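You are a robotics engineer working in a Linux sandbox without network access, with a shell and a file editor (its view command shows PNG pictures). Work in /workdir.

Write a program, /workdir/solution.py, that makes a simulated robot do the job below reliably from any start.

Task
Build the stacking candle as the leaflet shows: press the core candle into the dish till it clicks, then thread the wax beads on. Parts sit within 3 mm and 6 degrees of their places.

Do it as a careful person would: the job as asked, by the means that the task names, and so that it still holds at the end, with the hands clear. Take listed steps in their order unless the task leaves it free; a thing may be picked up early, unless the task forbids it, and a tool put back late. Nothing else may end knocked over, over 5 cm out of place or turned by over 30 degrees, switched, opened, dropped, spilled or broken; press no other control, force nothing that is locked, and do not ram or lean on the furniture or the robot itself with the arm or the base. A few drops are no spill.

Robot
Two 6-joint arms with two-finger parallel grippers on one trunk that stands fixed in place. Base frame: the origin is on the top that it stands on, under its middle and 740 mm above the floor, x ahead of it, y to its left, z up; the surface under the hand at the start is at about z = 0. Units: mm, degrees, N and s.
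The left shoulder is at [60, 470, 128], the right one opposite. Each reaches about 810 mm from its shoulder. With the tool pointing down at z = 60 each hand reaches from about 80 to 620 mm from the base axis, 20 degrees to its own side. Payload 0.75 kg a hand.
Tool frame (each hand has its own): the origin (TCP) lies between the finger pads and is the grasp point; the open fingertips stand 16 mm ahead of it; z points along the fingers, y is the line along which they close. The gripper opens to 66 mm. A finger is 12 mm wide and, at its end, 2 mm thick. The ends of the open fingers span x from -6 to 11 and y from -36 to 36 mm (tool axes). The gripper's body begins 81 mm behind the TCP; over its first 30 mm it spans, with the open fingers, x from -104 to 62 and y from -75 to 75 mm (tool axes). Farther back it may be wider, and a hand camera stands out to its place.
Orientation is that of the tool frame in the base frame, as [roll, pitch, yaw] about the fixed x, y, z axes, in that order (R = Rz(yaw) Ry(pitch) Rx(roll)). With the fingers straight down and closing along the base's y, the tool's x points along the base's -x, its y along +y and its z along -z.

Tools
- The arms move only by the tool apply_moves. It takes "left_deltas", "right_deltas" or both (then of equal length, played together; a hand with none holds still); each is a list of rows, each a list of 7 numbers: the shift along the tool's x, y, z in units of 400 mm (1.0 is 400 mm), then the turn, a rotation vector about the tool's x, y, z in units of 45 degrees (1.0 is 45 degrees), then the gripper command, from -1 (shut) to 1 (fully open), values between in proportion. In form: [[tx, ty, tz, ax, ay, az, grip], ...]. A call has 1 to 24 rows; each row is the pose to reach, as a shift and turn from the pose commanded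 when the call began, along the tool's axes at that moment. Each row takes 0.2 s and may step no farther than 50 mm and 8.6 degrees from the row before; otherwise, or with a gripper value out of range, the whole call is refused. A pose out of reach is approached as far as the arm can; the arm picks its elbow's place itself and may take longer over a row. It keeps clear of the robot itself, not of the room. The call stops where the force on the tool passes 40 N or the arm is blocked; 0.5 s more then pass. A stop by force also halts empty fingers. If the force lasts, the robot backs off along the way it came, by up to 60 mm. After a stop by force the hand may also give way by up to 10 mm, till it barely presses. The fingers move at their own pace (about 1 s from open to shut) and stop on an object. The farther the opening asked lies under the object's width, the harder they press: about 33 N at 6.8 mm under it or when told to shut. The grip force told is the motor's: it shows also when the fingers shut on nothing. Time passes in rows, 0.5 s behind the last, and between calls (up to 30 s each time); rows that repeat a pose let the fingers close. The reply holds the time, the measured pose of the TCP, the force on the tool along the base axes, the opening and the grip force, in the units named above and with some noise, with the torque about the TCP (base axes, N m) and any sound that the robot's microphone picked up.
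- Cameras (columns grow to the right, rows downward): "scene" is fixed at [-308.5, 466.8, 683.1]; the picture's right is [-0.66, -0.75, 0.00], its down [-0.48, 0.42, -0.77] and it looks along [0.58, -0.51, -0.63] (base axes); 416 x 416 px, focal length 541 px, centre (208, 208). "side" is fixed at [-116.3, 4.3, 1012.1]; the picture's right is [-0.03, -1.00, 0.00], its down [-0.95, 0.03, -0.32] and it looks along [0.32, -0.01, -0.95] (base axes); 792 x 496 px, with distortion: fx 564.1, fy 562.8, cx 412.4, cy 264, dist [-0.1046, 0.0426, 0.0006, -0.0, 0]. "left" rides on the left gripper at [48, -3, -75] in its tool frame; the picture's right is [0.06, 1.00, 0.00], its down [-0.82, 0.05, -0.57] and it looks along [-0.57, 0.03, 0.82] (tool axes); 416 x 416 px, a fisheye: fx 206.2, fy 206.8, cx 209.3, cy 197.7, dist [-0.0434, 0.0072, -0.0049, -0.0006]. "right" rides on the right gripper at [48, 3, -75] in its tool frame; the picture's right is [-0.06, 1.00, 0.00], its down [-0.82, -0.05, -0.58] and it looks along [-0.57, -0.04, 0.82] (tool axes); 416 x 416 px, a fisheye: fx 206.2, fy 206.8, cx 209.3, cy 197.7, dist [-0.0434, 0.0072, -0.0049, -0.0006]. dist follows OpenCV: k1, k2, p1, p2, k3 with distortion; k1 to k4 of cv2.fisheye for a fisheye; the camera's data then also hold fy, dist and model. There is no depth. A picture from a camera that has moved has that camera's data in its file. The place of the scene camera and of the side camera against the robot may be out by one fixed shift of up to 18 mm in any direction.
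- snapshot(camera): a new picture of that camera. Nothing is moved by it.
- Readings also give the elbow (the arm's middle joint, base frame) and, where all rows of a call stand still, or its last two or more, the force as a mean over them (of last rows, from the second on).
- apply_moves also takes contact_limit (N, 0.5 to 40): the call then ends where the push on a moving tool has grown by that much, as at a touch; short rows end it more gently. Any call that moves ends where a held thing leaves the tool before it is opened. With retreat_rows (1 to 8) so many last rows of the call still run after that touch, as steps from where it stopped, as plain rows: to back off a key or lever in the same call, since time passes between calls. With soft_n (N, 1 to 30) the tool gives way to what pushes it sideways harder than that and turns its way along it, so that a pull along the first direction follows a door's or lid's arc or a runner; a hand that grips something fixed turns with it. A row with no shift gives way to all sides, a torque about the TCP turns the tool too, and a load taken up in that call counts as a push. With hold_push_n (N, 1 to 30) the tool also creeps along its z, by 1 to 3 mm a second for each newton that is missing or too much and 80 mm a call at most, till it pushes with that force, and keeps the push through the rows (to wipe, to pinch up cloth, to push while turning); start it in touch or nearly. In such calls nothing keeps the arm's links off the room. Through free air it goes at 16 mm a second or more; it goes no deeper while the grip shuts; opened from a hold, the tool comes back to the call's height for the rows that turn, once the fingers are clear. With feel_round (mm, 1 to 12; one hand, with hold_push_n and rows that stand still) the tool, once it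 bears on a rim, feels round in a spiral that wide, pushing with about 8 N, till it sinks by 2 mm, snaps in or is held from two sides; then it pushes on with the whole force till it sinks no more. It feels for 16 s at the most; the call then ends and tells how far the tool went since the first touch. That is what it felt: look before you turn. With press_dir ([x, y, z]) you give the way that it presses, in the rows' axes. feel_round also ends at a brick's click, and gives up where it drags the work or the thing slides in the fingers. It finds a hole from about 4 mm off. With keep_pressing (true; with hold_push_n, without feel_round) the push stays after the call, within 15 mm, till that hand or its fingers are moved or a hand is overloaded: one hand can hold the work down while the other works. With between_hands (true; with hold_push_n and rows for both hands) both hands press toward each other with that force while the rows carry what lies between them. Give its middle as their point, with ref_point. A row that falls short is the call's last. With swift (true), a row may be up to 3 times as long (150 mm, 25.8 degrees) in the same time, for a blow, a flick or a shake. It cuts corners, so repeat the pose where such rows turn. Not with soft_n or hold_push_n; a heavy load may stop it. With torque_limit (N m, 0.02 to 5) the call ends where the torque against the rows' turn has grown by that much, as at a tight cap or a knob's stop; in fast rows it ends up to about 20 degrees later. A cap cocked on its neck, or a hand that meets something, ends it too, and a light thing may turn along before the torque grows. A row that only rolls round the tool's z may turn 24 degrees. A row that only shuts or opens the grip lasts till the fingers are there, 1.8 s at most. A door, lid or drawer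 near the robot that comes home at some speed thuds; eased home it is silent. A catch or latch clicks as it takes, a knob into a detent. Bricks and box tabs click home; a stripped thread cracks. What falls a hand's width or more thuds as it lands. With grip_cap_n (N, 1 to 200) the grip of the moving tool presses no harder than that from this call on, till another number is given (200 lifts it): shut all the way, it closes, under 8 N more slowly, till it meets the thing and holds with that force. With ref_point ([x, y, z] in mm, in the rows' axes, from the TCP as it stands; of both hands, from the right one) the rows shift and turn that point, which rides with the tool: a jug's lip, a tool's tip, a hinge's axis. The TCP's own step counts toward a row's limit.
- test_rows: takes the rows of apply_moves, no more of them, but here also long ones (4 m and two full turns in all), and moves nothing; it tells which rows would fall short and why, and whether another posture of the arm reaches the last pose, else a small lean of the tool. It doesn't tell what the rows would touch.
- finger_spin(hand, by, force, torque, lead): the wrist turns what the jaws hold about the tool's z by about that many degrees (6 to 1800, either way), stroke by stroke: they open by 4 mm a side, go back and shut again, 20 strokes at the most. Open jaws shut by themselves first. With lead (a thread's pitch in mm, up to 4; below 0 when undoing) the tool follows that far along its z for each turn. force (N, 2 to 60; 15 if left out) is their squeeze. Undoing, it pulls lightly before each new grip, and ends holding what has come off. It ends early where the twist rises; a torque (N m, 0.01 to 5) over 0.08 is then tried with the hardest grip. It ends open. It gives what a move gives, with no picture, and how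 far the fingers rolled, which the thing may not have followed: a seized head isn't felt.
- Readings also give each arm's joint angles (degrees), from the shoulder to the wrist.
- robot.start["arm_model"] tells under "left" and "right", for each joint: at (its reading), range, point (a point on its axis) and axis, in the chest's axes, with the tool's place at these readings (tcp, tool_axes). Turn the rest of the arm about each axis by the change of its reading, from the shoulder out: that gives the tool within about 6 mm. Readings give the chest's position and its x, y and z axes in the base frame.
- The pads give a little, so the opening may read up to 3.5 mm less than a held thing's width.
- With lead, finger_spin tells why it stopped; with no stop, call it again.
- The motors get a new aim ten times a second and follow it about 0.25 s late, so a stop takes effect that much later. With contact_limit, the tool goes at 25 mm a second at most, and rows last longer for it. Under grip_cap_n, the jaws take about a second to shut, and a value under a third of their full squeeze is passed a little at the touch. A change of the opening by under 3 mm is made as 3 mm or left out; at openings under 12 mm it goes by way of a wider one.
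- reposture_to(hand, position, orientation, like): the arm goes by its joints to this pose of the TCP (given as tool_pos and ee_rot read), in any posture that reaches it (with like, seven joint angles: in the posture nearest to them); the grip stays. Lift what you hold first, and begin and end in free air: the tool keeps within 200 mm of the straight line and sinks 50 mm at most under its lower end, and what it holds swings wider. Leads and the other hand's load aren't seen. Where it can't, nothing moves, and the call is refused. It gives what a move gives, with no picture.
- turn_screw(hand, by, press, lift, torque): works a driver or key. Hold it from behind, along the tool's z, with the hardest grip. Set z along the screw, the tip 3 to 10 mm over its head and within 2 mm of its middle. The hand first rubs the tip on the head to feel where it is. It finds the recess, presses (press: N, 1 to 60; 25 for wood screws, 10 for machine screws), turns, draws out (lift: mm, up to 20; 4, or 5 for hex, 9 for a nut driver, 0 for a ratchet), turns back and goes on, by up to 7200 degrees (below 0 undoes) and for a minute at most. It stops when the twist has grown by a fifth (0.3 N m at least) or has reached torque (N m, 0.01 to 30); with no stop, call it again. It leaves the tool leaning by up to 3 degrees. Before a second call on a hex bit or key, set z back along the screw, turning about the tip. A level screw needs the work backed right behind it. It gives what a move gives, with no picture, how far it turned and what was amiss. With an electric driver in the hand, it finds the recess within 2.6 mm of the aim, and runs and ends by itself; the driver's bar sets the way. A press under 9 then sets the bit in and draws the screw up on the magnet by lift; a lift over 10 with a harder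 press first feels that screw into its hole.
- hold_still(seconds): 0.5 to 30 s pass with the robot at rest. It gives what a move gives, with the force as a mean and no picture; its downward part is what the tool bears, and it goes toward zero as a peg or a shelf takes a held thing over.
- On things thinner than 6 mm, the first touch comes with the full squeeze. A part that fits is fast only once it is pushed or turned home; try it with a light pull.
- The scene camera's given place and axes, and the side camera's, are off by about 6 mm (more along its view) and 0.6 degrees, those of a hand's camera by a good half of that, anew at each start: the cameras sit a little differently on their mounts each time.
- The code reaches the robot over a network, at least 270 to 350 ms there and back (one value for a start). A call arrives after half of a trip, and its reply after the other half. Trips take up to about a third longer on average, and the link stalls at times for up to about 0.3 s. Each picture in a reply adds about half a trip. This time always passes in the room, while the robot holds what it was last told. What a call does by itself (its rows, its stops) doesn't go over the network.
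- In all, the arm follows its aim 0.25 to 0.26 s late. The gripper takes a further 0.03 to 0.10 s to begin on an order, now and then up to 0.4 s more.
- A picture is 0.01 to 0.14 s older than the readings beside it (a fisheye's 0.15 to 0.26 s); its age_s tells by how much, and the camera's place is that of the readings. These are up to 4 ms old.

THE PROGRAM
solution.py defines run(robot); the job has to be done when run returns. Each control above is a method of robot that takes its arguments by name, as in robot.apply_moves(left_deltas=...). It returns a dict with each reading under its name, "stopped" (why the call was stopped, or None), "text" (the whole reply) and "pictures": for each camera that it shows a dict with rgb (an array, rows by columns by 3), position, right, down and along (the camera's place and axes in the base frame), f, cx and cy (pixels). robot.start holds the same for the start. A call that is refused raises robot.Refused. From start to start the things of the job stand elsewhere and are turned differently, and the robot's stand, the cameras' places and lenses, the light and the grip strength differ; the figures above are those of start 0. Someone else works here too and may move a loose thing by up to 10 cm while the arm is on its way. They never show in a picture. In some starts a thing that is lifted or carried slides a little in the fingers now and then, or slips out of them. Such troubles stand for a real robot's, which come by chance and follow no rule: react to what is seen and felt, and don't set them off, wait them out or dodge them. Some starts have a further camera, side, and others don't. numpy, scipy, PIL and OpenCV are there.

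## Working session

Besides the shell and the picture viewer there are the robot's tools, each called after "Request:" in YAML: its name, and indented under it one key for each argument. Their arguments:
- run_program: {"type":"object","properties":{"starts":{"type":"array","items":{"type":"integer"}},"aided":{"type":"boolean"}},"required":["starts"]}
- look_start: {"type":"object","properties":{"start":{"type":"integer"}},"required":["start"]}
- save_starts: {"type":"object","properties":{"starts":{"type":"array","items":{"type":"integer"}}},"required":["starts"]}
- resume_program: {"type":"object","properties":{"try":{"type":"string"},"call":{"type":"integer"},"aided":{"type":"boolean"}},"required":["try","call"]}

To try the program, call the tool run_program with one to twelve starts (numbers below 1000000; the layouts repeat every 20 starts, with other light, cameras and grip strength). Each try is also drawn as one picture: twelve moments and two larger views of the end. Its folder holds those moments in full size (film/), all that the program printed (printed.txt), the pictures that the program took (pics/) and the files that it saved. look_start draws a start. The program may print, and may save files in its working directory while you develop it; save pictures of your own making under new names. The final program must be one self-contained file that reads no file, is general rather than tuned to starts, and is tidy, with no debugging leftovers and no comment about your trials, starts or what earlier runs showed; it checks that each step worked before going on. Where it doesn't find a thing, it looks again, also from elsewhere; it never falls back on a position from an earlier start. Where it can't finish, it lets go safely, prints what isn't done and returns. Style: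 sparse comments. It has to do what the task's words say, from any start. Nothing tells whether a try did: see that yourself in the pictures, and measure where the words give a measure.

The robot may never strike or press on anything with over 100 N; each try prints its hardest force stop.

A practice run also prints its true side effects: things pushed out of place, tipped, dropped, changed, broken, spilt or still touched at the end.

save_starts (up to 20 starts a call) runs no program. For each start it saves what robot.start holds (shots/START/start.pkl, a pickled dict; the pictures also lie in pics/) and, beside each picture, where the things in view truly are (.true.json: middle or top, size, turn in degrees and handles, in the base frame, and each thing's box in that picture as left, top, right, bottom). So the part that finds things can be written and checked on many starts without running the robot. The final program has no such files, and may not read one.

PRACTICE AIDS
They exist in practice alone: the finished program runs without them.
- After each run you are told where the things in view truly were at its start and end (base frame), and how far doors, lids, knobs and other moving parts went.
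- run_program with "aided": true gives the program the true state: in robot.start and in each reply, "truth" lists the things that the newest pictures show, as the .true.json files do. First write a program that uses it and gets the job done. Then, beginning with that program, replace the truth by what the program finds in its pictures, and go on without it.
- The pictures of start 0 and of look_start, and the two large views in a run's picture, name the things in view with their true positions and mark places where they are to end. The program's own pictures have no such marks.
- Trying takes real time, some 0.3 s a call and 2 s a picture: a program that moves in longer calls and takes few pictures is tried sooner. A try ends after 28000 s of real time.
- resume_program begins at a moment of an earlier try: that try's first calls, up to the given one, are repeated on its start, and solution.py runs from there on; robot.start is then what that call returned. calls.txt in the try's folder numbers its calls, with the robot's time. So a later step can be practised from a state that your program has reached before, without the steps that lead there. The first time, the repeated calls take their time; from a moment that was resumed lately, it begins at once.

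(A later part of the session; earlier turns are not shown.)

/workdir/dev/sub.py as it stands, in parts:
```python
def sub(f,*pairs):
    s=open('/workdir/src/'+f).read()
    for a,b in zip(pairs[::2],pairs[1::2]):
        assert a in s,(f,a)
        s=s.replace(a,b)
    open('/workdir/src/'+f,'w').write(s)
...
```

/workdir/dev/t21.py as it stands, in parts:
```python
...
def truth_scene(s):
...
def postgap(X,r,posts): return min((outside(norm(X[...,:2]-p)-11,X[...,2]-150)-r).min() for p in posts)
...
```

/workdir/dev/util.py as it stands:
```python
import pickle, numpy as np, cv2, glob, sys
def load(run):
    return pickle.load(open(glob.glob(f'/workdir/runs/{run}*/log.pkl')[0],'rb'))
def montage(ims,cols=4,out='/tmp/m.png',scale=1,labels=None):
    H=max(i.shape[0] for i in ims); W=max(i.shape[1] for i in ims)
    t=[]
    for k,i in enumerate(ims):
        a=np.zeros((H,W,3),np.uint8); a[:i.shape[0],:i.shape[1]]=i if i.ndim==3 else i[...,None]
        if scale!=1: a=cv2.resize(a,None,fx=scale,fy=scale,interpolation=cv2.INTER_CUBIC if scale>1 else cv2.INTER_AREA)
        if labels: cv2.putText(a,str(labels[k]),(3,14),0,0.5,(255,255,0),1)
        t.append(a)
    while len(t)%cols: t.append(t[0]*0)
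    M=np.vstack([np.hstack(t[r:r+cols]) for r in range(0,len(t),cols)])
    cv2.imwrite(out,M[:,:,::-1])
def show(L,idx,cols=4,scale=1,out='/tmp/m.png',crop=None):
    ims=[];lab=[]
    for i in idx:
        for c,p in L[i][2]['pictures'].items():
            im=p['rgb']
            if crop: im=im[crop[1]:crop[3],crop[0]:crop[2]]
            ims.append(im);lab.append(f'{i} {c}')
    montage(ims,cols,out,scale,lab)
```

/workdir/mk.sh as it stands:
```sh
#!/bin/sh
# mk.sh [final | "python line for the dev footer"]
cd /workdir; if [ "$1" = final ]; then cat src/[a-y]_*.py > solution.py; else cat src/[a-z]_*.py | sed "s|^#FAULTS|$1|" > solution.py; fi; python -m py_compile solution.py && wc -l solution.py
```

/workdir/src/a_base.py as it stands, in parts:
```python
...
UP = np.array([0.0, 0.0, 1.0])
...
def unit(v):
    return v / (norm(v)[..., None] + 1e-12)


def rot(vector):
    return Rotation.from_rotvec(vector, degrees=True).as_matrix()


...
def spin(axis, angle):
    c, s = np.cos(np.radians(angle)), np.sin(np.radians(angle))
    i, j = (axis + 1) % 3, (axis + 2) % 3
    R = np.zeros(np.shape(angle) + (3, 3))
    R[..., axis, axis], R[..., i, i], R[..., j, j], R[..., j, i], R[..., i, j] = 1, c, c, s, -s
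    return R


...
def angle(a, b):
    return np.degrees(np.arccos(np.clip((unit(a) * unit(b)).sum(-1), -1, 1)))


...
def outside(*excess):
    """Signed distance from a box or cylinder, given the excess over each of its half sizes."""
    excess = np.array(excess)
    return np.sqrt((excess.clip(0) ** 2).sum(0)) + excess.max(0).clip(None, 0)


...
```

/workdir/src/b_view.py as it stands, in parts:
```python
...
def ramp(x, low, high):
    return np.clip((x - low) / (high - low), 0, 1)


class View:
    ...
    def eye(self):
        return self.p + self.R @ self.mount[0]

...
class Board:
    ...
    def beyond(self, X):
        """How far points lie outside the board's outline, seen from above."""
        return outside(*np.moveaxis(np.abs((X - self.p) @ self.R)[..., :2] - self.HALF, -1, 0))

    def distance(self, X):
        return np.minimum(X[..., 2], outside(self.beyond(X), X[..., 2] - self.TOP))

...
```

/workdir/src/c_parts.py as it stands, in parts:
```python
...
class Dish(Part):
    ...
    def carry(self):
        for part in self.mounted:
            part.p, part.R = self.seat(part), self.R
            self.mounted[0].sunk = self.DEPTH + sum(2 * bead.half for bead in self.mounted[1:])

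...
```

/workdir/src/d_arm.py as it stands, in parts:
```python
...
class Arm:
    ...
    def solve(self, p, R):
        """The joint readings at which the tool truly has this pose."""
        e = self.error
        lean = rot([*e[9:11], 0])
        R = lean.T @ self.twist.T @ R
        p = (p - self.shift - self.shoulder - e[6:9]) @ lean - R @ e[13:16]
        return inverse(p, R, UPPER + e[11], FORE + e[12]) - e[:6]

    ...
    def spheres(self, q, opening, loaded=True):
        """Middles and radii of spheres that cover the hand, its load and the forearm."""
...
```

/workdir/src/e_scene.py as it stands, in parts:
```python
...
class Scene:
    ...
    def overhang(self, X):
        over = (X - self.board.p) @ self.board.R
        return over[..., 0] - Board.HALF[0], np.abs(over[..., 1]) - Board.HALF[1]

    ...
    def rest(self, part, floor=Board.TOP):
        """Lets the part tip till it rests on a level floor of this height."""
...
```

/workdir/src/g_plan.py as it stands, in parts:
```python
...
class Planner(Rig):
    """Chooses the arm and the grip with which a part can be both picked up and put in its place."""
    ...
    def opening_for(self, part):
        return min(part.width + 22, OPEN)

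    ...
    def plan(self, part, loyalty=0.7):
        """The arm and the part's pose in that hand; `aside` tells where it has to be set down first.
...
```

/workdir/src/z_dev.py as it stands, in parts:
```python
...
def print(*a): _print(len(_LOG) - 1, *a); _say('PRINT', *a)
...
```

View /workdir/start0/pics/000_scene.png

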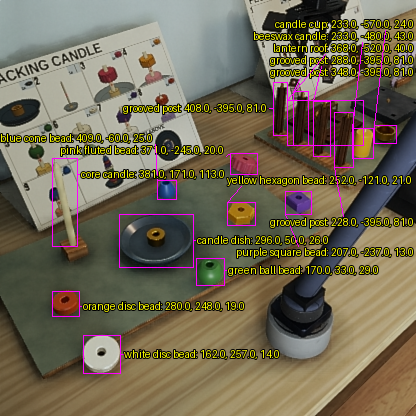

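```bash
cd /workdir/dev; cat lib.py; cat sub.py; cp -r ../src ../bak/src_v5; cat > t37.py <<'E'
"""post risk with a steeper cost"""
import t21, sys
from t21 import *
import lib
k=float(sys.argv[1]); start=float(sys.argv[2])
def rate(self, arm, p, R, opening, part, spare=1.0):
    scene, q = self.scene, arm.solve(p, R)
    slack = arm.slack(q).min(-1)
    cost, able = np.full(len(q), np.inf), slack > spare
    if able.any():
        X, radii = arm.spheres(q[able], opening, loaded=False)
        ground, near, leeway, bounds, post = ((d - radii).min((1, 2)) for d in (
            scene.board.distance(X), scene.distance(X, [part]), scene.leeway(X), scene.bounds(X), outside(start-scene.overhang(X)[1], X[...,2]-165)))
        least = np.min([slack[able], near, 2 * ground, bounds], 0)
        cost[able] = (3 * np.exp(-slack[able] / 9) + 3 * np.exp(-near.clip(0) / 8) + (15 - leeway).clip(0) / 20 + k*(-post).clip(0)
                      + np.where(least > spare, 3 * ramp(least, 3.5, 1), np.inf))
    return cost
Planner.rate=rate
rng=np.random.default_rng(0); G=[]
for s in range(20):
    P,posts=truth_scene(s); S=P.scene; S.dish.mounted=[S.core]; S.dish.carry()
    for b in S.beads: b.p=None
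    for rep in range(8):
        b=S.beads[rng.choice([0,1,2,4,6])]; y=rng.uniform(-300,-230)
        b.p=S.board.p+S.board.R@[rng.uniform(-150,160),y,0]; b.R=spin(2,rng.uniform(0,360)); be=S.board.beyond(b.p)
        if be>0 and be<b.radius:
            n=unit(S.board.beyond(b.p+np.eye(3))-S.board.beyond(b.p-np.eye(3))); b.R=rot(np.cross(UP,n)*20)@b.R; b.p[2]=-(b.corners@b.R[2]).min()
        else: S.rest(b,11*(be<0))
        try:
            arm,held=P.plan(b); R=b.R@held[1].T; p=b.p-R@held[0]; q=arm.solve(np.array([p,p-75*R[:,2],p+60*UP]),R); X,rr=arm.spheres(q,P.opening_for(b))
            G.append((postgap(X,rr,posts),y,bool(P.aside),postgap(b.p[None],np.zeros(1),posts), outside(50-S.overhang(X)[1],X[...,2]-150).__sub__(rr).min(), angle(R[:,2],-UP)))
        except Trouble: G.append((np.nan,y,0,0,0,0))
        b.p=None
G=np.array(G); print(k,start,len(G),'none',np.isnan(G[:,0]).sum(),'aside',G[:,2].sum(), 'pen pct', np.percentile(G[:,4],[0,10,25,50]).round()); print(G[np.argsort(G[:,0])][:16].round().T)
E
for a in "0 45" "0.05 45" "0.1 45" "0.2 45"; do python t37.py $a > /tmp/o_$(echo $a|tr ' ' _).txt & done; wait; cat /tmp/o_0*_45.txt; nproc
```

```text
import glob,pickle,sys,time,__main__
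for f in sorted(glob.glob('/workdir/src/[a-y]_*.py')): exec(compile(open(f).read(),f,'exec'))
from util import montage,load
np.set_printoptions(precision=2,suppress=True,linewidth=200)
def rpose(r,h): return np.array(r[h+'_tool_pos'],float), Rotation.from_euler('xyz',r[h+'_ee_rot'],degrees=True).as_matrix()
def mount_of(r,h,pic):
    p,R=rpose(r,h); return R.T@(pic['position']-p), R.T@Rotation.from_matrix(np.array([pic['right'],pic['down'],pic['along']]).T).as_matrix()
def draw(view,things,scale=2,im=None,col=(255,0,255)):
    im=cv2.resize(view.rgb.clip(0,255).astype('u1'),None,fx=scale,fy=scale,interpolation=cv2.INTER_CUBIC) if im is None else im
    for t in things:
        for X,n,l in t.outlines(view):
            for u in view.project(X): cv2.circle(im,tuple(((u+.5)*scale-.5).round().astype(int).tolist()),1,col,-1)
    return im
def key(n): return 'dish' if n=='candle dish' else n.split()[0]
def localised(run):
    """views of a logged run, in the true frame"""
    L=pickle.load(open(run+'/log.pkl','rb')); st=L[0][2]; arms={h:Arm(h,st) for h in('left','right')}; out=[]; truth={}; board=None
    for i,(n,k,r) in enumerate(L):
        if 'clock' in r: last=r
        for t in r.get('truth',[]): truth[key(t['name'])]=t
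        if n!='snapshot' or k['camera'] not in arms: continue
        if board is None: T=truth['dish']; board=Board(*T['centre'][:2],T['yaw']+90)
        h=k['camera']; pic=r['pictures'][h]; a=arms[h]; a.read(last); v=a.view(pic,a.opening)
        if not a.sightings:
            b=Board.seek(v)
            if b is None: continue
            a.gains.append(b.gain(v)); v=a.view(pic,a.opening); M=board.R@b.R.T; v.p,v.R=board.p+M@(v.p-b.p),M@v.R
            fit([v],board,[12,12,8,4,4,4],(30,20,14,10),mover=v)
        v.ok=a.locate(v,board); g=board.gain(v) if v.ok else None
        if g is not None: a.gains.append(g)
        v.truth=dict(truth); v.i=i; v.h=h; v.opening=a.opening; v.board=board; v.run=run; v.raw=None; v.rgb=v.rgb.clip(0,255).round().astype('u1'); out.append(v)
    return out
def cached(run):
    import os
    f='/tmp/loc_'+os.path.basename(run)+'.pkl'
    if not os.path.exists(f): pickle.dump([v.__dict__ for v in localised(run)],open(f,'wb'))
    out=[]
    for d in pickle.load(open(f,'rb')):
        v=View.__new__(View); v.__dict__=d; v.rgb=v.rgb.astype('f4'); out.append(v)
    return out
__main__.Board=Board
def sub(f,*pairs):
    s=open('/workdir/src/'+f).read()
    for a,b in zip(pairs[::2],pairs[1::2]):
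        assert a in s,(f,a)
        s=s.replace(a,b)
    open('/workdir/src/'+f,'w').write(s)
def cut(f,a,b,new):
    s=open('/workdir/src/'+f).read(); i=s.index(a); j=s.index(b,i) if b else len(s)
    open('/workdir/src/'+f,'w').write(s[:i]+new+s[j:])
0.05 45.0 160 none 0 aside 2.0 pen pct [-29. -10.  14.  33.]
[[  -2.   -2.    0.    3.    4.    6.    7.    9.   13.   17.   17.   18.   20.   20.   22.   22.]
 [-300. -290. -299. -284. -289. -266. -266. -278. -295. -290. -299. -286. -270. -287. -295. -287.]
 [   0.    0.    0.    0.    0.    0.    0.    0.    0.    0.    0.    0.    0.    0.    0.    0.]
 [  38.   60.   62.   66.   70.  102.   61.   67.   77.   79.   38.   46.   88.   51.   93.   49.]
 [  -9.  -13.  -12.  -13.  -12.  -29.    2.   -2.  -10.  -14.    4.   11.  -15.   14.  -13.   17.]
 [  25.   14.   20.   25.   21.   20.   36.   20.   20.   20.   36.   36.   26.   35.   26.   35.]]
0.1 45.0 160 none 0 aside 3.0 pen pct [-29.   6.  15.  33.]
[[   6.   17.   18.   18.   20.   20.   22.   23.   25.   26.   26.   28.   28.   29.   30.   31.]
 [-266. -300. -278. -286. -270. -287. -287. -287. -272. -284. -285. -266. -281. -290. -291. -276.]
 [   0.    0.    0.    0.    0.    0.    0.    0.    0.    0.    0.    0.    0.    0.    0.    0.]
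 [ 102.   38.   67.   46.   88.   51.   49.   46.   57.   48.   51.   61.   52.   79.   60.   67.]
 [ -29.    6.    4.   11.  -12.   14.   17.   17.   19.   20.   19.   25.   13.   -6.   12.   10.]
 [  20.   35.   25.   36.   36.   35.   35.   35.   40.   35.   35.   39.   37.   25.   35.   41.]]
0.2 45.0 160 none 0 aside 4.0 pen pct [-29.  10.  17.  33.]
[[   6.   17.   18.   20.   20.   22.   23.   25.   26.   26.   28.   28.   30.   31.   32.   33.]
 [-266. -300. -286. -270. -287. -287. -287. -272. -284. -285. -266. -281. -291. -276. -271. -290.]
 [   1.    0.    0.    0.    0.    0.    0.    0.    0.    0.    0.    0.    0.    0.    0.    1.]
 [ 102.   38.   46.   88.   51.   49.   46.   57.   48.   51.   61.   52.   60.   67.   61.   60.]
 [ -29.    6.   11.  -12.   14.   17.   17.   19.   20.   19.   25.   13.   12.   10.   26.   26.]
 [  20.   35.   36.   36.   35.   35.   35.   40.   35.   35.   39.   37.   35.   41.   40.   47.]]
0.0 45.0 160 none 0 aside 2.0 pen pct [-29. -12.  -2.  33.]
[[ -10.   -8.   -8.   -3.   -2.   -2.   -1.    0.    1.    2.    3.    3.    4.    4.    5.    6.]
 [-286. -300. -299. -289. -276. -290. -287. -299. -287. -292. -284. -281. -287. -289. -285. -284.]
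 [   0.    0.    0.    0.    0.    0.    0.    0.    0.    0.    0.    0.    0.    0.    0.    0.]
 [  46.   38.   38.   55.   67.   60.   51.   62.   46.   61.   66.   52.   49.   70.   51.   48.]
 [ -13.  -12.  -14.  -13.  -10.  -13.   -6.  -12.   -0.   -9.  -13.   -5.    1.  -12.    0.    1.]
 [  22.   20.   21.   24.   27.   14.   26.   20.   25.   20.   25.   28.   25.   21.   25.   26.]]
2
```

```bash
cd /workdir/dev; python - <<'E'
from sub import *
sub('g_plan.py',"""            cost[able] = (3 * np.exp(-slack[able] / 9) + 3 * np.exp(-near.clip(0) / 8) + (15 - leeway).clip(0) / 20
                          + np.where(least > spare, 3 * ramp(least, 3.5, 1), np.inf))""",
"""            cost[able] = (3 * np.exp(-slack[able] / 9) + 3 * np.exp(-near.clip(0) / 8)
                          + (15 - leeway).clip(0) / 20 + 3.5 * ramp(leeway, -15, -50)
                          + np.where(least > spare, 3 * ramp(least, 3.5, 1), np.inf))""")
E
python t35.py > /tmp/a.txt & python t21.py > /tmp/b.txt; wait; tail -5 /tmp/a.txt; cat /tmp/b.txt
```

```text
160 none 0 aside 2.0
[[  -2.    6.   17.   17.   18.   20.   20.   22.   22.   23.   25.   25.   26.   26.   26.   27.   28.   28.   29.   30.]
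 [-290. -266. -300. -299. -278. -270. -287. -295. -287. -287. -286. -272. -284. -294. -285. -279. -281. -266. -290. -291.]
 [   0.    0.    0.    0.    0.    0.    0.    0.    0.    0.    0.    0.    0.    0.    0.    0.    0.    0.    0.    0.]
 [  60.  102.   38.   38.   67.   88.   51.   93.   49.   46.   46.   57.   48.   87.   51.   75.   52.   61.   79.   60.]]
 0 co:l40,0.1 pi:r55,0.3 ye:r40,0.4 gr:r40,0.4 wh:l40,0.9 pu:l45,1.1 or:l40,1.1 bl:r40,1.0 1.7
 1 co:l40,0.1 pi:r40,0.3 ye:l40,0.4 gr:r40,0.3 wh:l40,1.0 pu:r34,1.2 or:r45,1.3 bl:l40,1.0 1.7
 2 co:l40,0.2 pi:r65,0.2 ye:l40,0.6 gr:r40,0.3 wh:l40,1.2 pu:r40,1.2 or:l40,1.3 bl:r40,0.9 1.5
 3 co:l40,0.1 pi:r55,0.3 ye:r40,0.3 gr:l40,0.3 wh:l55,0.9 pu:r40,1.2 or:l40,1.1 bl:l28,0.9 1.8
 4 co:l40,0.1 pi:r40,0.3 ye:r40,0.3 gr:r40,0.3 wh:l40,0.8 pu:r40,1.2 or:l40,1.1 bl:r40,0.9 1.8
 5 co:l40,0.1 pi:r40,0.3 ye:l55,0.3 gr:r40,0.3 wh:l40,1.0 pu:r45,1.2 P14 or:l40,1.2 bl:r40,0.9 P8 1.6
 6 co:l40,0.1 pi:r40,0.4 ye:l40,0.3 gr:r40,0.4 wh:l40,0.8 pu:r65,1.1 or:l40,1.1 bl:r40,1.0 1.5
 7 co:l40,0.1 pi:r55,0.3 ye:l40,0.3 gr:r40,0.3 wh:l40,0.8 pu:r40,1.3 or:l40,1.1 bl:l28,1.0 1.9
 8 co:l40,0.1 pi:r55,0.3 ye:l55,0.4 gr:r40,0.4 wh:l40,0.8 pu:r40,1.3 P23 or:l40,1.1 bl:r40,1.0 1.5
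 9 co:l40,0.1 pi:r40,0.3 ye:l40,0.4 gr:r40,0.3 wh:l40,0.9 pu:r40,1.2 or:l28,1.3 bl:r65,0.9 1.7
10 co:l40,0.1 pi:r40,0.4 ye:l40,0.3 gr:r40,0.4 wh:r40,1.0 pu:r34,1.5 or:l28,0.8 bl:r40,1.0 1.8
11 co:l40,0.1 pi:r40,0.4 ye:l55,0.3 gr:l40,0.3 wh:l40,0.8 pu:r40,1.2 or:l40,1.1 bl:r40,1.0 1.7
12 co:l40,0.1 pi:r40,0.3 ye:l40,0.3 gr:r40,0.3 wh:l40,0.9 pu:r40,1.2 or:l40,1.1 bl:r55,0.9 1.8
13 co:l40,0.1 pi:r40,0.3 ye:l40,0.4 gr:r40,0.3 wh:l40,1.0 pu:r34,1.2 or:l40,1.2 bl:r40,0.9 1.8
14 co:l40,0.1 pi:r34,0.6 ye:l40,0.3 gr:r40,0.3 wh:l40,1.0 pu:l45,1.2 or:l40,1.1 bl:l40,0.9 1.8
15 co:l40,0.1 pi:r40,0.4 ye:l40,0.3 gr:r40,0.3 wh:l40,0.8 pu:r40,1.0 or:l40,1.1 bl:r34,1.0 1.7
16 co:l40,0.2 pi:r40,0.3 ye:r40,0.3 gr:l40,0.4 wh:l40,1.1 pu:r40,1.2 or:l40,1.2 bl:r40,0.9 1.6
17 co:l40,0.2 pi:r40,0.3 ye:l40,0.5 gr:r40,0.3 wh:l40,1.1 pu:l40,1.4 or:l40,1.2 bl:r40,0.9 1.4
18 co:l40,0.2 pi:r40,0.2 ye:r40,0.3 gr:r40,0.3 wh:l40,1.0 pu:r40,1.2 P15 or:l40,1.2 bl:r40,0.9 1.5
19 co:l40,0.2 pi:r40,0.3 ye:l40,0.7 gr:r40,0.3 wh:l55,1.0 pu:l40,1.6 or:r65,1.2 bl:r40,1.0 1.5
```

```bash
cd /workdir; ./mk.sh ""
```

```text
1750 solution.py
```

Request:
run_program:
  starts: [240,243,245,246,248,249,251,254]
  aided: true

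```text
start 240: the program ran to its end; ended at 637 s after 302 calls; force stops 1, the hardest at 52 N; side effects: none; picture: runs/026_start240/film.png
truly, at the start (base frame, mm): candle dish middle [296.0, 50.0, 26.0], turned -97.0 degrees; pink fluted bead middle [371.0, -245.0, 20.0], turned -133.0 degrees; yellow hexagon bead middle [252.0, -121.0, 21.0], turned -3.0 degrees; green ball bead middle [170.0, 33.0, 29.0], turned 17.0 degrees; white disc bead middle [162.0, 257.0, 14.0], turned -56.0 degrees; purple square bead middle [207.0, -237.0, 13.0], turned -10.0 degrees; orange disc bead middle [280.0, 248.0, 19.0], turned -170.0 degrees; blue cone bead middle [409.0, -60.0, 25.0], turned -139.0 degrees; core candle middle [381.0, 171.0, 113.0], turned -97.0 degrees; stacking candle work board middle [296.0, 50.0, 17.0], turned -97.0 degrees; stacking candle leaflet middle [582.0, -20.0, 133.0], turned -90.0 degrees; grooved post middle [288.0, -395.0, 81.0], turned -90.0 degrees; grooved post middle [228.0, -395.0, 81.0], turned -90.0 degrees; grooved post middle [348.0, -395.0, 81.0], turned -90.0 degrees; grooved post middle [408.0, -395.0, 81.0], turned -90.0 degrees
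truly, at the end (base frame, mm): candle dish middle [296.0, 50.0, 26.0], turned -97.0 degrees; pink fluted bead middle [296.0, 50.0, 53.0], turned 46.0 degrees; yellow hexagon bead middle [295.0, 50.0, 75.0], turned 83.0 degrees; green ball bead middle [295.0, 50.0, 102.0], turned -25.0 degrees; white disc bead middle [295.0, 50.0, 128.0], turned 37.0 degrees; purple square bead middle [295.0, 51.0, 149.0], turned 84.0 degrees; orange disc bead middle [295.0, 50.0, 170.0], turned 156.0 degrees; blue cone bead middle [295.0, 50.0, 192.0], turned -85.0 degrees; core candle middle [296.0, 50.0, 126.0], turned -142.0 degrees; grooved post middle [348.0, -395.0, 81.0], turned -90.0 degrees; grooved post middle [288.0, -395.0, 81.0], turned -90.0 degrees; grooved post middle [408.0, -395.0, 81.0], turned -90.0 degrees; grooved post middle [228.0, -395.0, 81.0], turned -90.0 degrees; beeswax candle middle [233.0, -480.0, 43.0], turned -90.0 degrees; lantern roof middle [368.0, -520.0, 40.0], turned -90.0 degrees; candle cup middle [233.0, -570.0, 24.0], turned -90.0 degrees
233 Mishap: the purple square bead does not go onto the core.
244 Mishap: the left arm was stopped: stopped in row 6 (left hand): the force on the tool passed its limit at 52 N (the readings are from after the stop); the commanded pose is now the measured one.
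302 The stacking candle is built.
302 calls 303 cpu 31

start 243: the program ran to its end; ended at 641 s after 296 calls; force stops 0; side effects: none; picture: runs/026_start243/film.png
truly, at the start (base frame, mm): candle dish middle [279.0, 30.0, 26.0], turned -86.0 degrees; pink fluted bead middle [254.0, -265.0, 18.0], turned 16.0 degrees; yellow hexagon bead middle [135.0, -47.0, 18.0], turned -62.0 degrees; green ball bead middle [254.0, 164.0, 29.0], turned -65.0 degrees; white disc bead middle [340.0, 325.0, 15.0], turned -175.0 degrees; purple square bead middle [219.0, -110.0, 24.0], turned -167.0 degrees; orange disc bead middle [140.0, 142.0, 19.0], turned -141.0 degrees; blue cone bead middle [382.0, 78.0, 25.0], turned -39.0 degrees; core candle middle [339.0, 165.0, 113.0], turned -86.0 degrees; grooved post middle [408.0, -395.0, 81.0], turned -90.0 degrees; grooved post middle [348.0, -395.0, 81.0], turned -90.0 degrees; grooved post middle [288.0, -395.0, 81.0], turned -90.0 degrees; lantern roof middle [368.0, -520.0, 40.0], turned -90.0 degrees; grooved post middle [228.0, -395.0, 81.0], turned -90.0 degrees; beeswax candle middle [233.0, -480.0, 43.0], turned -90.0 degrees; candle cup middle [233.0, -570.0, 24.0], turned -90.0 degrees
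truly, at the end (base frame, mm): candle dish middle [279.0, 31.0, 26.0], turned -86.0 degrees; pink fluted bead middle [279.0, 30.0, 53.0], turned -176.0 degrees; yellow hexagon bead middle [278.0, 31.0, 75.0], turned -144.0 degrees; green ball bead middle [278.0, 31.0, 102.0], turned -103.0 degrees; white disc bead middle [278.0, 30.0, 128.0], turned -16.0 degrees; purple square bead middle [279.0, 31.0, 149.0], turned -85.0 degrees; orange disc bead middle [278.0, 31.0, 170.0], turned -18.0 degrees; blue cone bead middle [279.0, 32.0, 192.0], turned 17.0 degrees; core candle middle [279.0, 31.0, 126.0], turned -128.0 degrees; grooved post middle [348.0, -395.0, 81.0], turned -90.0 degrees; grooved post middle [288.0, -395.0, 81.0], turned -90.0 degrees; grooved post middle [408.0, -395.0, 81.0], turned -90.0 degrees; grooved post middle [228.0, -395.0, 81.0], turned -90.0 degrees; beeswax candle middle [233.0, -480.0, 43.0], turned -90.0 degrees; lantern roof middle [368.0, -520.0, 40.0], turned -90.0 degrees; candle cup middle [233.0, -570.0, 24.0], turned -90.0 degrees
296 The stacking candle is built.
296 calls 297 cpu 26

start 245: the program ran to its end; ended at 688 s after 313 calls; force stops 0; side effects: none; picture: runs/026_start245/film.png
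truly, at the start (base frame, mm): candle dish middle [276.0, -50.0, 26.0], turned -93.0 degrees; pink fluted bead middle [352.0, -230.0, 23.0], turned -7.0 degrees; yellow hexagon bead middle [344.0, 244.0, 16.0], turned 93.0 degrees; green ball bead middle [107.0, -197.0, 18.0], turned -36.0 degrees; white disc bead middle [259.0, 309.0, 8.0], turned 100.0 degrees; purple square bead middle [343.0, -320.0, 24.0], turned -22.0 degrees; orange disc bead middle [299.0, 111.0, 19.0], turned 46.0 degrees; blue cone bead middle [425.0, -322.0, 14.0], turned -85.0 degrees; core candle middle [352.0, 77.0, 113.0], turned -93.0 degrees; stacking candle work board middle [276.0, -50.0, 17.0], turned -93.0 degrees; stacking candle leaflet middle [575.0, -23.0, 133.0], turned -89.0 degrees; grooved post middle [288.0, -395.0, 81.0], turned -90.0 degrees; grooved post middle [348.0, -395.0, 81.0], turned -90.0 degrees; grooved post middle [228.0, -395.0, 81.0], turned -90.0 degrees; grooved post middle [408.0, -395.0, 81.0], turned -90.0 degrees
truly, at the end (base frame, mm): candle dish middle [277.0, -50.0, 26.0], turned -93.0 degrees; pink fluted bead middle [276.0, -50.0, 53.0], turned 152.0 degrees; yellow hexagon bead middle [277.0, -49.0, 75.0], turned -33.0 degrees; green ball bead middle [277.0, -49.0, 102.0], turned 166.0 degrees; white disc bead middle [277.0, -50.0, 128.0], turned -82.0 degrees; purple square bead middle [277.0, -49.0, 149.0], turned -3.0 degrees; orange disc bead middle [276.0, -50.0, 170.0], turned -17.0 degrees; blue cone bead middle [276.0, -49.0, 192.0], turned 62.0 degrees; core candle middle [277.0, -50.0, 126.0], turned -137.0 degrees; grooved post middle [348.0, -395.0, 81.0], turned -90.0 degrees; grooved post middle [288.0, -395.0, 81.0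], turned -90.0 degrees; grooved post middle [408.0, -395.0, 81.0], turned -90.0 degrees; grooved post middle [228.0, -395.0, 81.0], turned -90.0 degrees; beeswax candle middle [233.0, -480.0, 43.0], turned -90.0 degrees; lantern roof middle [368.0, -520.0, 40.0], turned -90.0 degrees; candle cup middle [233.0, -570.0, 24.0], turned -90.0 degrees
313 The stacking candle is built.
313 calls 314 cpu 30

start 246: the program ran to its end; ended at 654 s after 307 calls; force stops 0; side effects: none; picture: runs/026_start246/film.png
truly, at the start (base frame, mm): candle dish middle [273.0, 43.0, 26.0], turned -82.0 degrees; pink fluted bead middle [322.0, -155.0, 23.0], turned 103.0 degrees; yellow hexagon bead middle [256.0, 272.0, 21.0], turned -12.0 degrees; green ball bead middle [139.0, -170.0, 18.0], turned -97.0 degrees; white disc bead middle [338.0, 363.0, 8.0], turned 55.0 degrees; purple square bead middle [278.0, -249.0, 20.0], turned 28.0 degrees; orange disc bead middle [179.0, 292.0, 19.0], turned 77.0 degrees; blue cone bead middle [403.0, -40.0, 25.0], turned 84.0 degrees; core candle middle [325.0, 181.0, 113.0], turned -82.0 degrees; grooved post middle [408.0, -345.0, 81.0], turned -90.0 degrees; grooved post middle [348.0, -345.0, 81.0], turned -90.0 degrees; lantern roof middle [368.0, -470.0, 40.0], turned -90.0 degrees; grooved post middle [288.0, -345.0, 81.0], turned -90.0 degrees; beeswax candle middle [233.0, -430.0, 43.0], turned -90.0 degrees; grooved post middle [228.0, -345.0, 81.0], turned -90.0 degrees; candle cup middle [233.0, -520.0, 24.0], turned -90.0 degrees
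truly, at the end (base frame, mm): candle dish middle [273.0, 43.0, 26.0], turned -82.0 degrees; pink fluted bead middle [273.0, 42.0, 53.0], turned -128.0 degrees; yellow hexagon bead middle [274.0, 42.0, 75.0], turned 159.0 degrees; green ball bead middle [273.0, 42.0, 102.0], turned 169.0 degrees; white disc bead middle [273.0, 42.0, 128.0], turned -148.0 degrees; purple square bead middle [274.0, 43.0, 149.0], turned -172.0 degrees; orange disc bead middle [273.0, 42.0, 170.0], turned -6.0 degrees; blue cone bead middle [274.0, 42.0, 192.0], turned 123.0 degrees; core candle middle [273.0, 43.0, 126.0], turned -125.0 degrees; grooved post middle [348.0, -345.0, 81.0], turned -90.0 degrees; grooved post middle [288.0, -345.0, 81.0], turned -90.0 degrees; grooved post middle [408.0, -345.0, 81.0], turned -90.0 degrees; grooved post middle [228.0, -345.0, 81.0], turned -90.0 degrees; beeswax candle middle [233.0, -430.0, 43.0], turned -90.0 degrees; lantern roof middle [368.0, -470.0, 40.0], turned -90.0 degrees; candle cup middle [233.0, -520.0, 24.0], turned -90.0 degrees
307 The stacking candle is built.
307 calls 308 cpu 29

start 248: the program ran to its end; ended at 648 s after 303 calls; force stops 0; side effects: none; picture: runs/026_start248/film.png
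truly, at the start (base frame, mm): candle dish middle [296.0, 41.0, 26.0], turned -93.0 degrees; pink fluted bead middle [310.0, -252.0, 19.0], turned -173.0 degrees; yellow hexagon bead middle [238.0, 343.0, 16.0], turned 93.0 degrees; green ball bead middle [268.0, -109.0, 29.0], turned -159.0 degrees; white disc bead middle [413.0, 63.0, 19.0], turned 165.0 degrees; purple square bead middle [231.0, -248.0, 19.0], turned -152.0 degrees; orange disc bead middle [341.0, 261.0, 19.0], turned 148.0 degrees; blue cone bead middle [418.0, -125.0, 25.0], turned -45.0 degrees; core candle middle [372.0, 168.0, 113.0], turned -93.0 degrees; grooved post middle [408.0, -345.0, 81.0], turned -90.0 degrees; grooved post middle [348.0, -345.0, 81.0], turned -90.0 degrees; lantern roof middle [368.0, -470.0, 40.0], turned -90.0 degrees; grooved post middle [288.0, -345.0, 81.0], turned -90.0 degrees; beeswax candle middle [233.0, -430.0, 43.0], turned -90.0 degrees; grooved post middle [228.0, -345.0, 81.0], turned -90.0 degrees; candle cup middle [233.0, -520.0, 24.0], turned -90.0 degrees
truly, at the end (base frame, mm): candle dish middle [296.0, 41.0, 26.0], turned -93.0 degrees; pink fluted bead middle [296.0, 41.0, 53.0], turned 20.0 degrees; yellow hexagon bead middle [296.0, 41.0, 75.0], turned -95.0 degrees; green ball bead middle [296.0, 40.0, 102.0], turned -74.0 degrees; white disc bead middle [296.0, 40.0, 128.0], turned 139.0 degrees; purple square bead middle [296.0, 41.0, 149.0], turned -3.0 degrees; orange disc bead middle [295.0, 40.0, 170.0], turned 101.0 degrees; blue cone bead middle [296.0, 42.0, 192.0], turned 41.0 degrees; core candle middle [296.0, 41.0, 126.0], turned -142.0 degrees; grooved post middle [348.0, -345.0, 81.0], turned -90.0 degrees; grooved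 post middle [288.0, -345.0, 81.0], turned -90.0 degrees; grooved post middle [408.0, -345.0, 81.0], turned -90.0 degrees; grooved post middle [228.0, -345.0, 81.0], turned -90.0 degrees; beeswax candle middle [233.0, -430.0, 43.0], turned -90.0 degrees; lantern roof middle [368.0, -470.0, 40.0], turned -90.0 degrees; candle cup middle [233.0, -520.0, 24.0], turned -90.0 degrees
303 The stacking candle is built.
303 calls 304 cpu 31

start 249: the program ran to its end; ended at 677 s after 315 calls; force stops 0; side effects: none; picture: runs/026_start249/film.png
truly, at the start (base frame, mm): candle dish middle [261.0, -33.0, 26.0], turned -88.0 degrees; pink fluted bead middle [347.0, -227.0, 23.0], turned 133.0 degrees; yellow hexagon bead middle [105.0, 153.0, 18.0], turned -79.0 degrees; green ball bead middle [226.0, -208.0, 29.0], turned 127.0 degrees; white disc bead middle [239.0, 182.0, 19.0], turned 25.0 degrees; purple square bead middle [105.0, -211.0, 19.0], turned -59.0 degrees; orange disc bead middle [283.0, 71.0, 19.0], turned 97.0 degrees; blue cone bead middle [418.0, -318.0, 20.0], turned 54.0 degrees; core candle middle [327.0, 99.0, 113.0], turned -88.0 degrees; stacking candle work board middle [261.0, -33.0, 17.0], turned -88.0 degrees; stacking candle leaflet middle [565.0, 52.0, 133.0], turned -86.0 degrees; grooved post middle [288.0, -395.0, 81.0], turned -90.0 degrees; grooved post middle [228.0, -395.0, 81.0], turned -90.0 degrees; grooved post middle [348.0, -395.0, 81.0], turned -90.0 degrees; grooved post middle [408.0, -395.0, 81.0], turned -90.0 degrees
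truly, at the end (base frame, mm): candle dish middle [261.0, -33.0, 26.0], turned -88.0 degrees; pink fluted bead middle [260.0, -33.0, 53.0], turned -156.0 degrees; yellow hexagon bead middle [260.0, -33.0, 75.0], turned 88.0 degrees; green ball bead middle [260.0, -33.0, 102.0], turned 174.0 degrees; white disc bead middle [260.0, -34.0, 128.0], turned -86.0 degrees; purple square bead middle [261.0, -33.0, 149.0], turned 92.0 degrees; orange disc bead middle [260.0, -33.0, 170.0], turned 169.0 degrees; blue cone bead middle [260.0, -33.0, 192.0], turned -145.0 degrees; core candle middle [261.0, -33.0, 126.0], turned 152.0 degrees; grooved post middle [348.0, -395.0, 81.0], turned -90.0 degrees; grooved post middle [288.0, -395.0, 81.0], turned -90.0 degrees; grooved post middle [408.0, -395.0, 81.0], turned -90.0 degrees; grooved post middle [228.0, -395.0, 81.0], turned -90.0 degrees; beeswax candle middle [233.0, -480.0, 43.0], turned -90.0 degrees; lantern roof middle [368.0, -520.0, 40.0], turned -90.0 degrees; candle cup middle [233.0, -570.0, 24.0], turned -90.0 degrees
315 The stacking candle is built.
315 calls 316 cpu 30

start 251: the program ran to its end; ended at 667 s after 325 calls; force stops 0; side effects: none; picture: runs/026_start251/film.png
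truly, at the start (base frame, mm): candle dish middle [303.0, 27.0, 26.0], turned -92.0 degrees; pink fluted bead middle [334.0, -176.0, 23.0], turned 48.0 degrees; yellow hexagon bead middle [438.0, 304.0, 19.0], turned 46.0 degrees; green ball bead middle [140.0, 39.0, 18.0], turned 163.0 degrees; white disc bead middle [341.0, 299.0, 19.0], turned 140.0 degrees; purple square bead middle [137.0, -213.0, 20.0], turned -71.0 degrees; orange disc bead middle [192.0, 290.0, 19.0], turned 116.0 degrees; blue cone bead middle [164.0, -150.0, 25.0], turned 167.0 degrees; core candle middle [379.0, 154.0, 113.0], turned -92.0 degrees; grooved post middle [408.0, -395.0, 81.0], turned -90.0 degrees; grooved post middle [348.0, -395.0, 81.0], turned -90.0 degrees; grooved post middle [288.0, -395.0, 81.0], turned -90.0 degrees; lantern roof middle [368.0, -520.0, 40.0], turned -90.0 degrees; grooved post middle [228.0, -395.0, 81.0], turned -90.0 degrees; beeswax candle middle [233.0, -480.0, 43.0], turned -90.0 degrees; candle cup middle [233.0, -570.0, 24.0], turned -90.0 degrees
truly, at the end (base frame, mm): candle dish middle [303.0, 27.0, 26.0], turned -92.0 degrees; pink fluted bead middle [303.0, 27.0, 53.0], turned 156.0 degrees; yellow hexagon bead middle [302.0, 28.0, 75.0], turned -93.0 degrees; green ball bead middle [303.0, 26.0, 102.0], turned -172.0 degrees; white disc bead middle [303.0, 26.0, 128.0], turned -33.0 degrees; purple square bead middle [303.0, 27.0, 149.0], turned 178.0 degrees; orange disc bead middle [303.0, 28.0, 170.0], turned 49.0 degrees; blue cone bead middle [304.0, 27.0, 192.0], turned 76.0 degrees; core candle middle [303.0, 27.0, 126.0], turned -133.0 degrees; grooved post middle [348.0, -395.0, 81.0], turned -90.0 degrees; grooved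 post middle [288.0, -395.0, 81.0], turned -90.0 degrees; grooved post middle [408.0, -395.0, 81.0], turned -90.0 degrees; grooved post middle [228.0, -395.0, 81.0], turned -90.0 degrees; beeswax candle middle [233.0, -480.0, 43.0], turned -90.0 degrees; lantern roof middle [368.0, -520.0, 40.0], turned -90.0 degrees; candle cup middle [233.0, -570.0, 24.0], turned -90.0 degrees
325 The stacking candle is built.
325 calls 326 cpu 30

start 254: the program ran to its end; ended at 643 s after 301 calls; force stops 0; side effects: none; picture: runs/026_start254/film.png
truly, at the start (base frame, mm): candle dish middle [288.0, 2.0, 26.0], turned -92.0 degrees; pink fluted bead middle [414.0, -57.0, 23.0], turned -81.0 degrees; yellow hexagon bead middle [306.0, 131.0, 21.0], turned 28.0 degrees; green ball bead middle [294.0, -104.0, 29.0], turned -12.0 degrees; white disc bead middle [127.0, 17.0, 14.0], turned -172.0 degrees; purple square bead middle [149.0, -257.0, 24.0], turned 13.0 degrees; orange disc bead middle [205.0, 252.0, 19.0], turned 101.0 degrees; blue cone bead middle [181.0, 100.0, 25.0], turned -49.0 degrees; core candle middle [361.0, 130.0, 113.0], turned -92.0 degrees; stacking candle work board middle [288.0, 2.0, 17.0], turned -92.0 degrees; stacking candle leaflet middle [578.0, 48.0, 133.0], turned -88.0 degrees; grooved post middle [348.0, -345.0, 81.0], turned -90.0 degrees; grooved post middle [288.0, -345.0, 81.0], turned -90.0 degrees; grooved post middle [408.0, -345.0, 81.0], turned -90.0 degrees; grooved post middle [228.0, -345.0, 81.0], turned -90.0 degrees; beeswax candle middle [233.0, -430.0, 43.0], turned -90.0 degrees
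truly, at the end (base frame, mm): candle dish middle [288.0, 2.0, 26.0], turned -91.0 degrees; pink fluted bead middle [288.0, 2.0, 53.0], turned -68.0 degrees; yellow hexagon bead middle [289.0, 1.0, 75.0], turned -31.0 degrees; green ball bead middle [287.0, 1.0, 102.0], turned -82.0 degrees; white disc bead middle [288.0, 1.0, 128.0], turned -117.0 degrees; purple square bead middle [288.0, 1.0, 149.0], turned 179.0 degrees; orange disc bead middle [287.0, 2.0, 170.0], turned 18.0 degrees; blue cone bead middle [288.0, 1.0, 192.0], turned -13.0 degrees; core candle middle [288.0, 2.0, 126.0], turned 149.0 degrees; grooved post middle [348.0, -345.0, 81.0], turned -90.0 degrees; grooved post middle [288.0, -345.0, 81.0], turned -90.0 degrees; grooved post middle [408.0, -345.0, 81.0], turned -90.0 degrees; grooved post middle [228.0, -345.0, 81.0], turned -90.0 degrees; beeswax candle middle [233.0, -430.0, 43.0], turned -90.0 degrees; lantern roof middle [368.0, -470.0, 40.0], turned -90.0 degrees; candle cup middle [233.0, -520.0, 24.0], turned -90.0 degrees
301 The stacking candle is built.
301 calls 302 cpu 28
```

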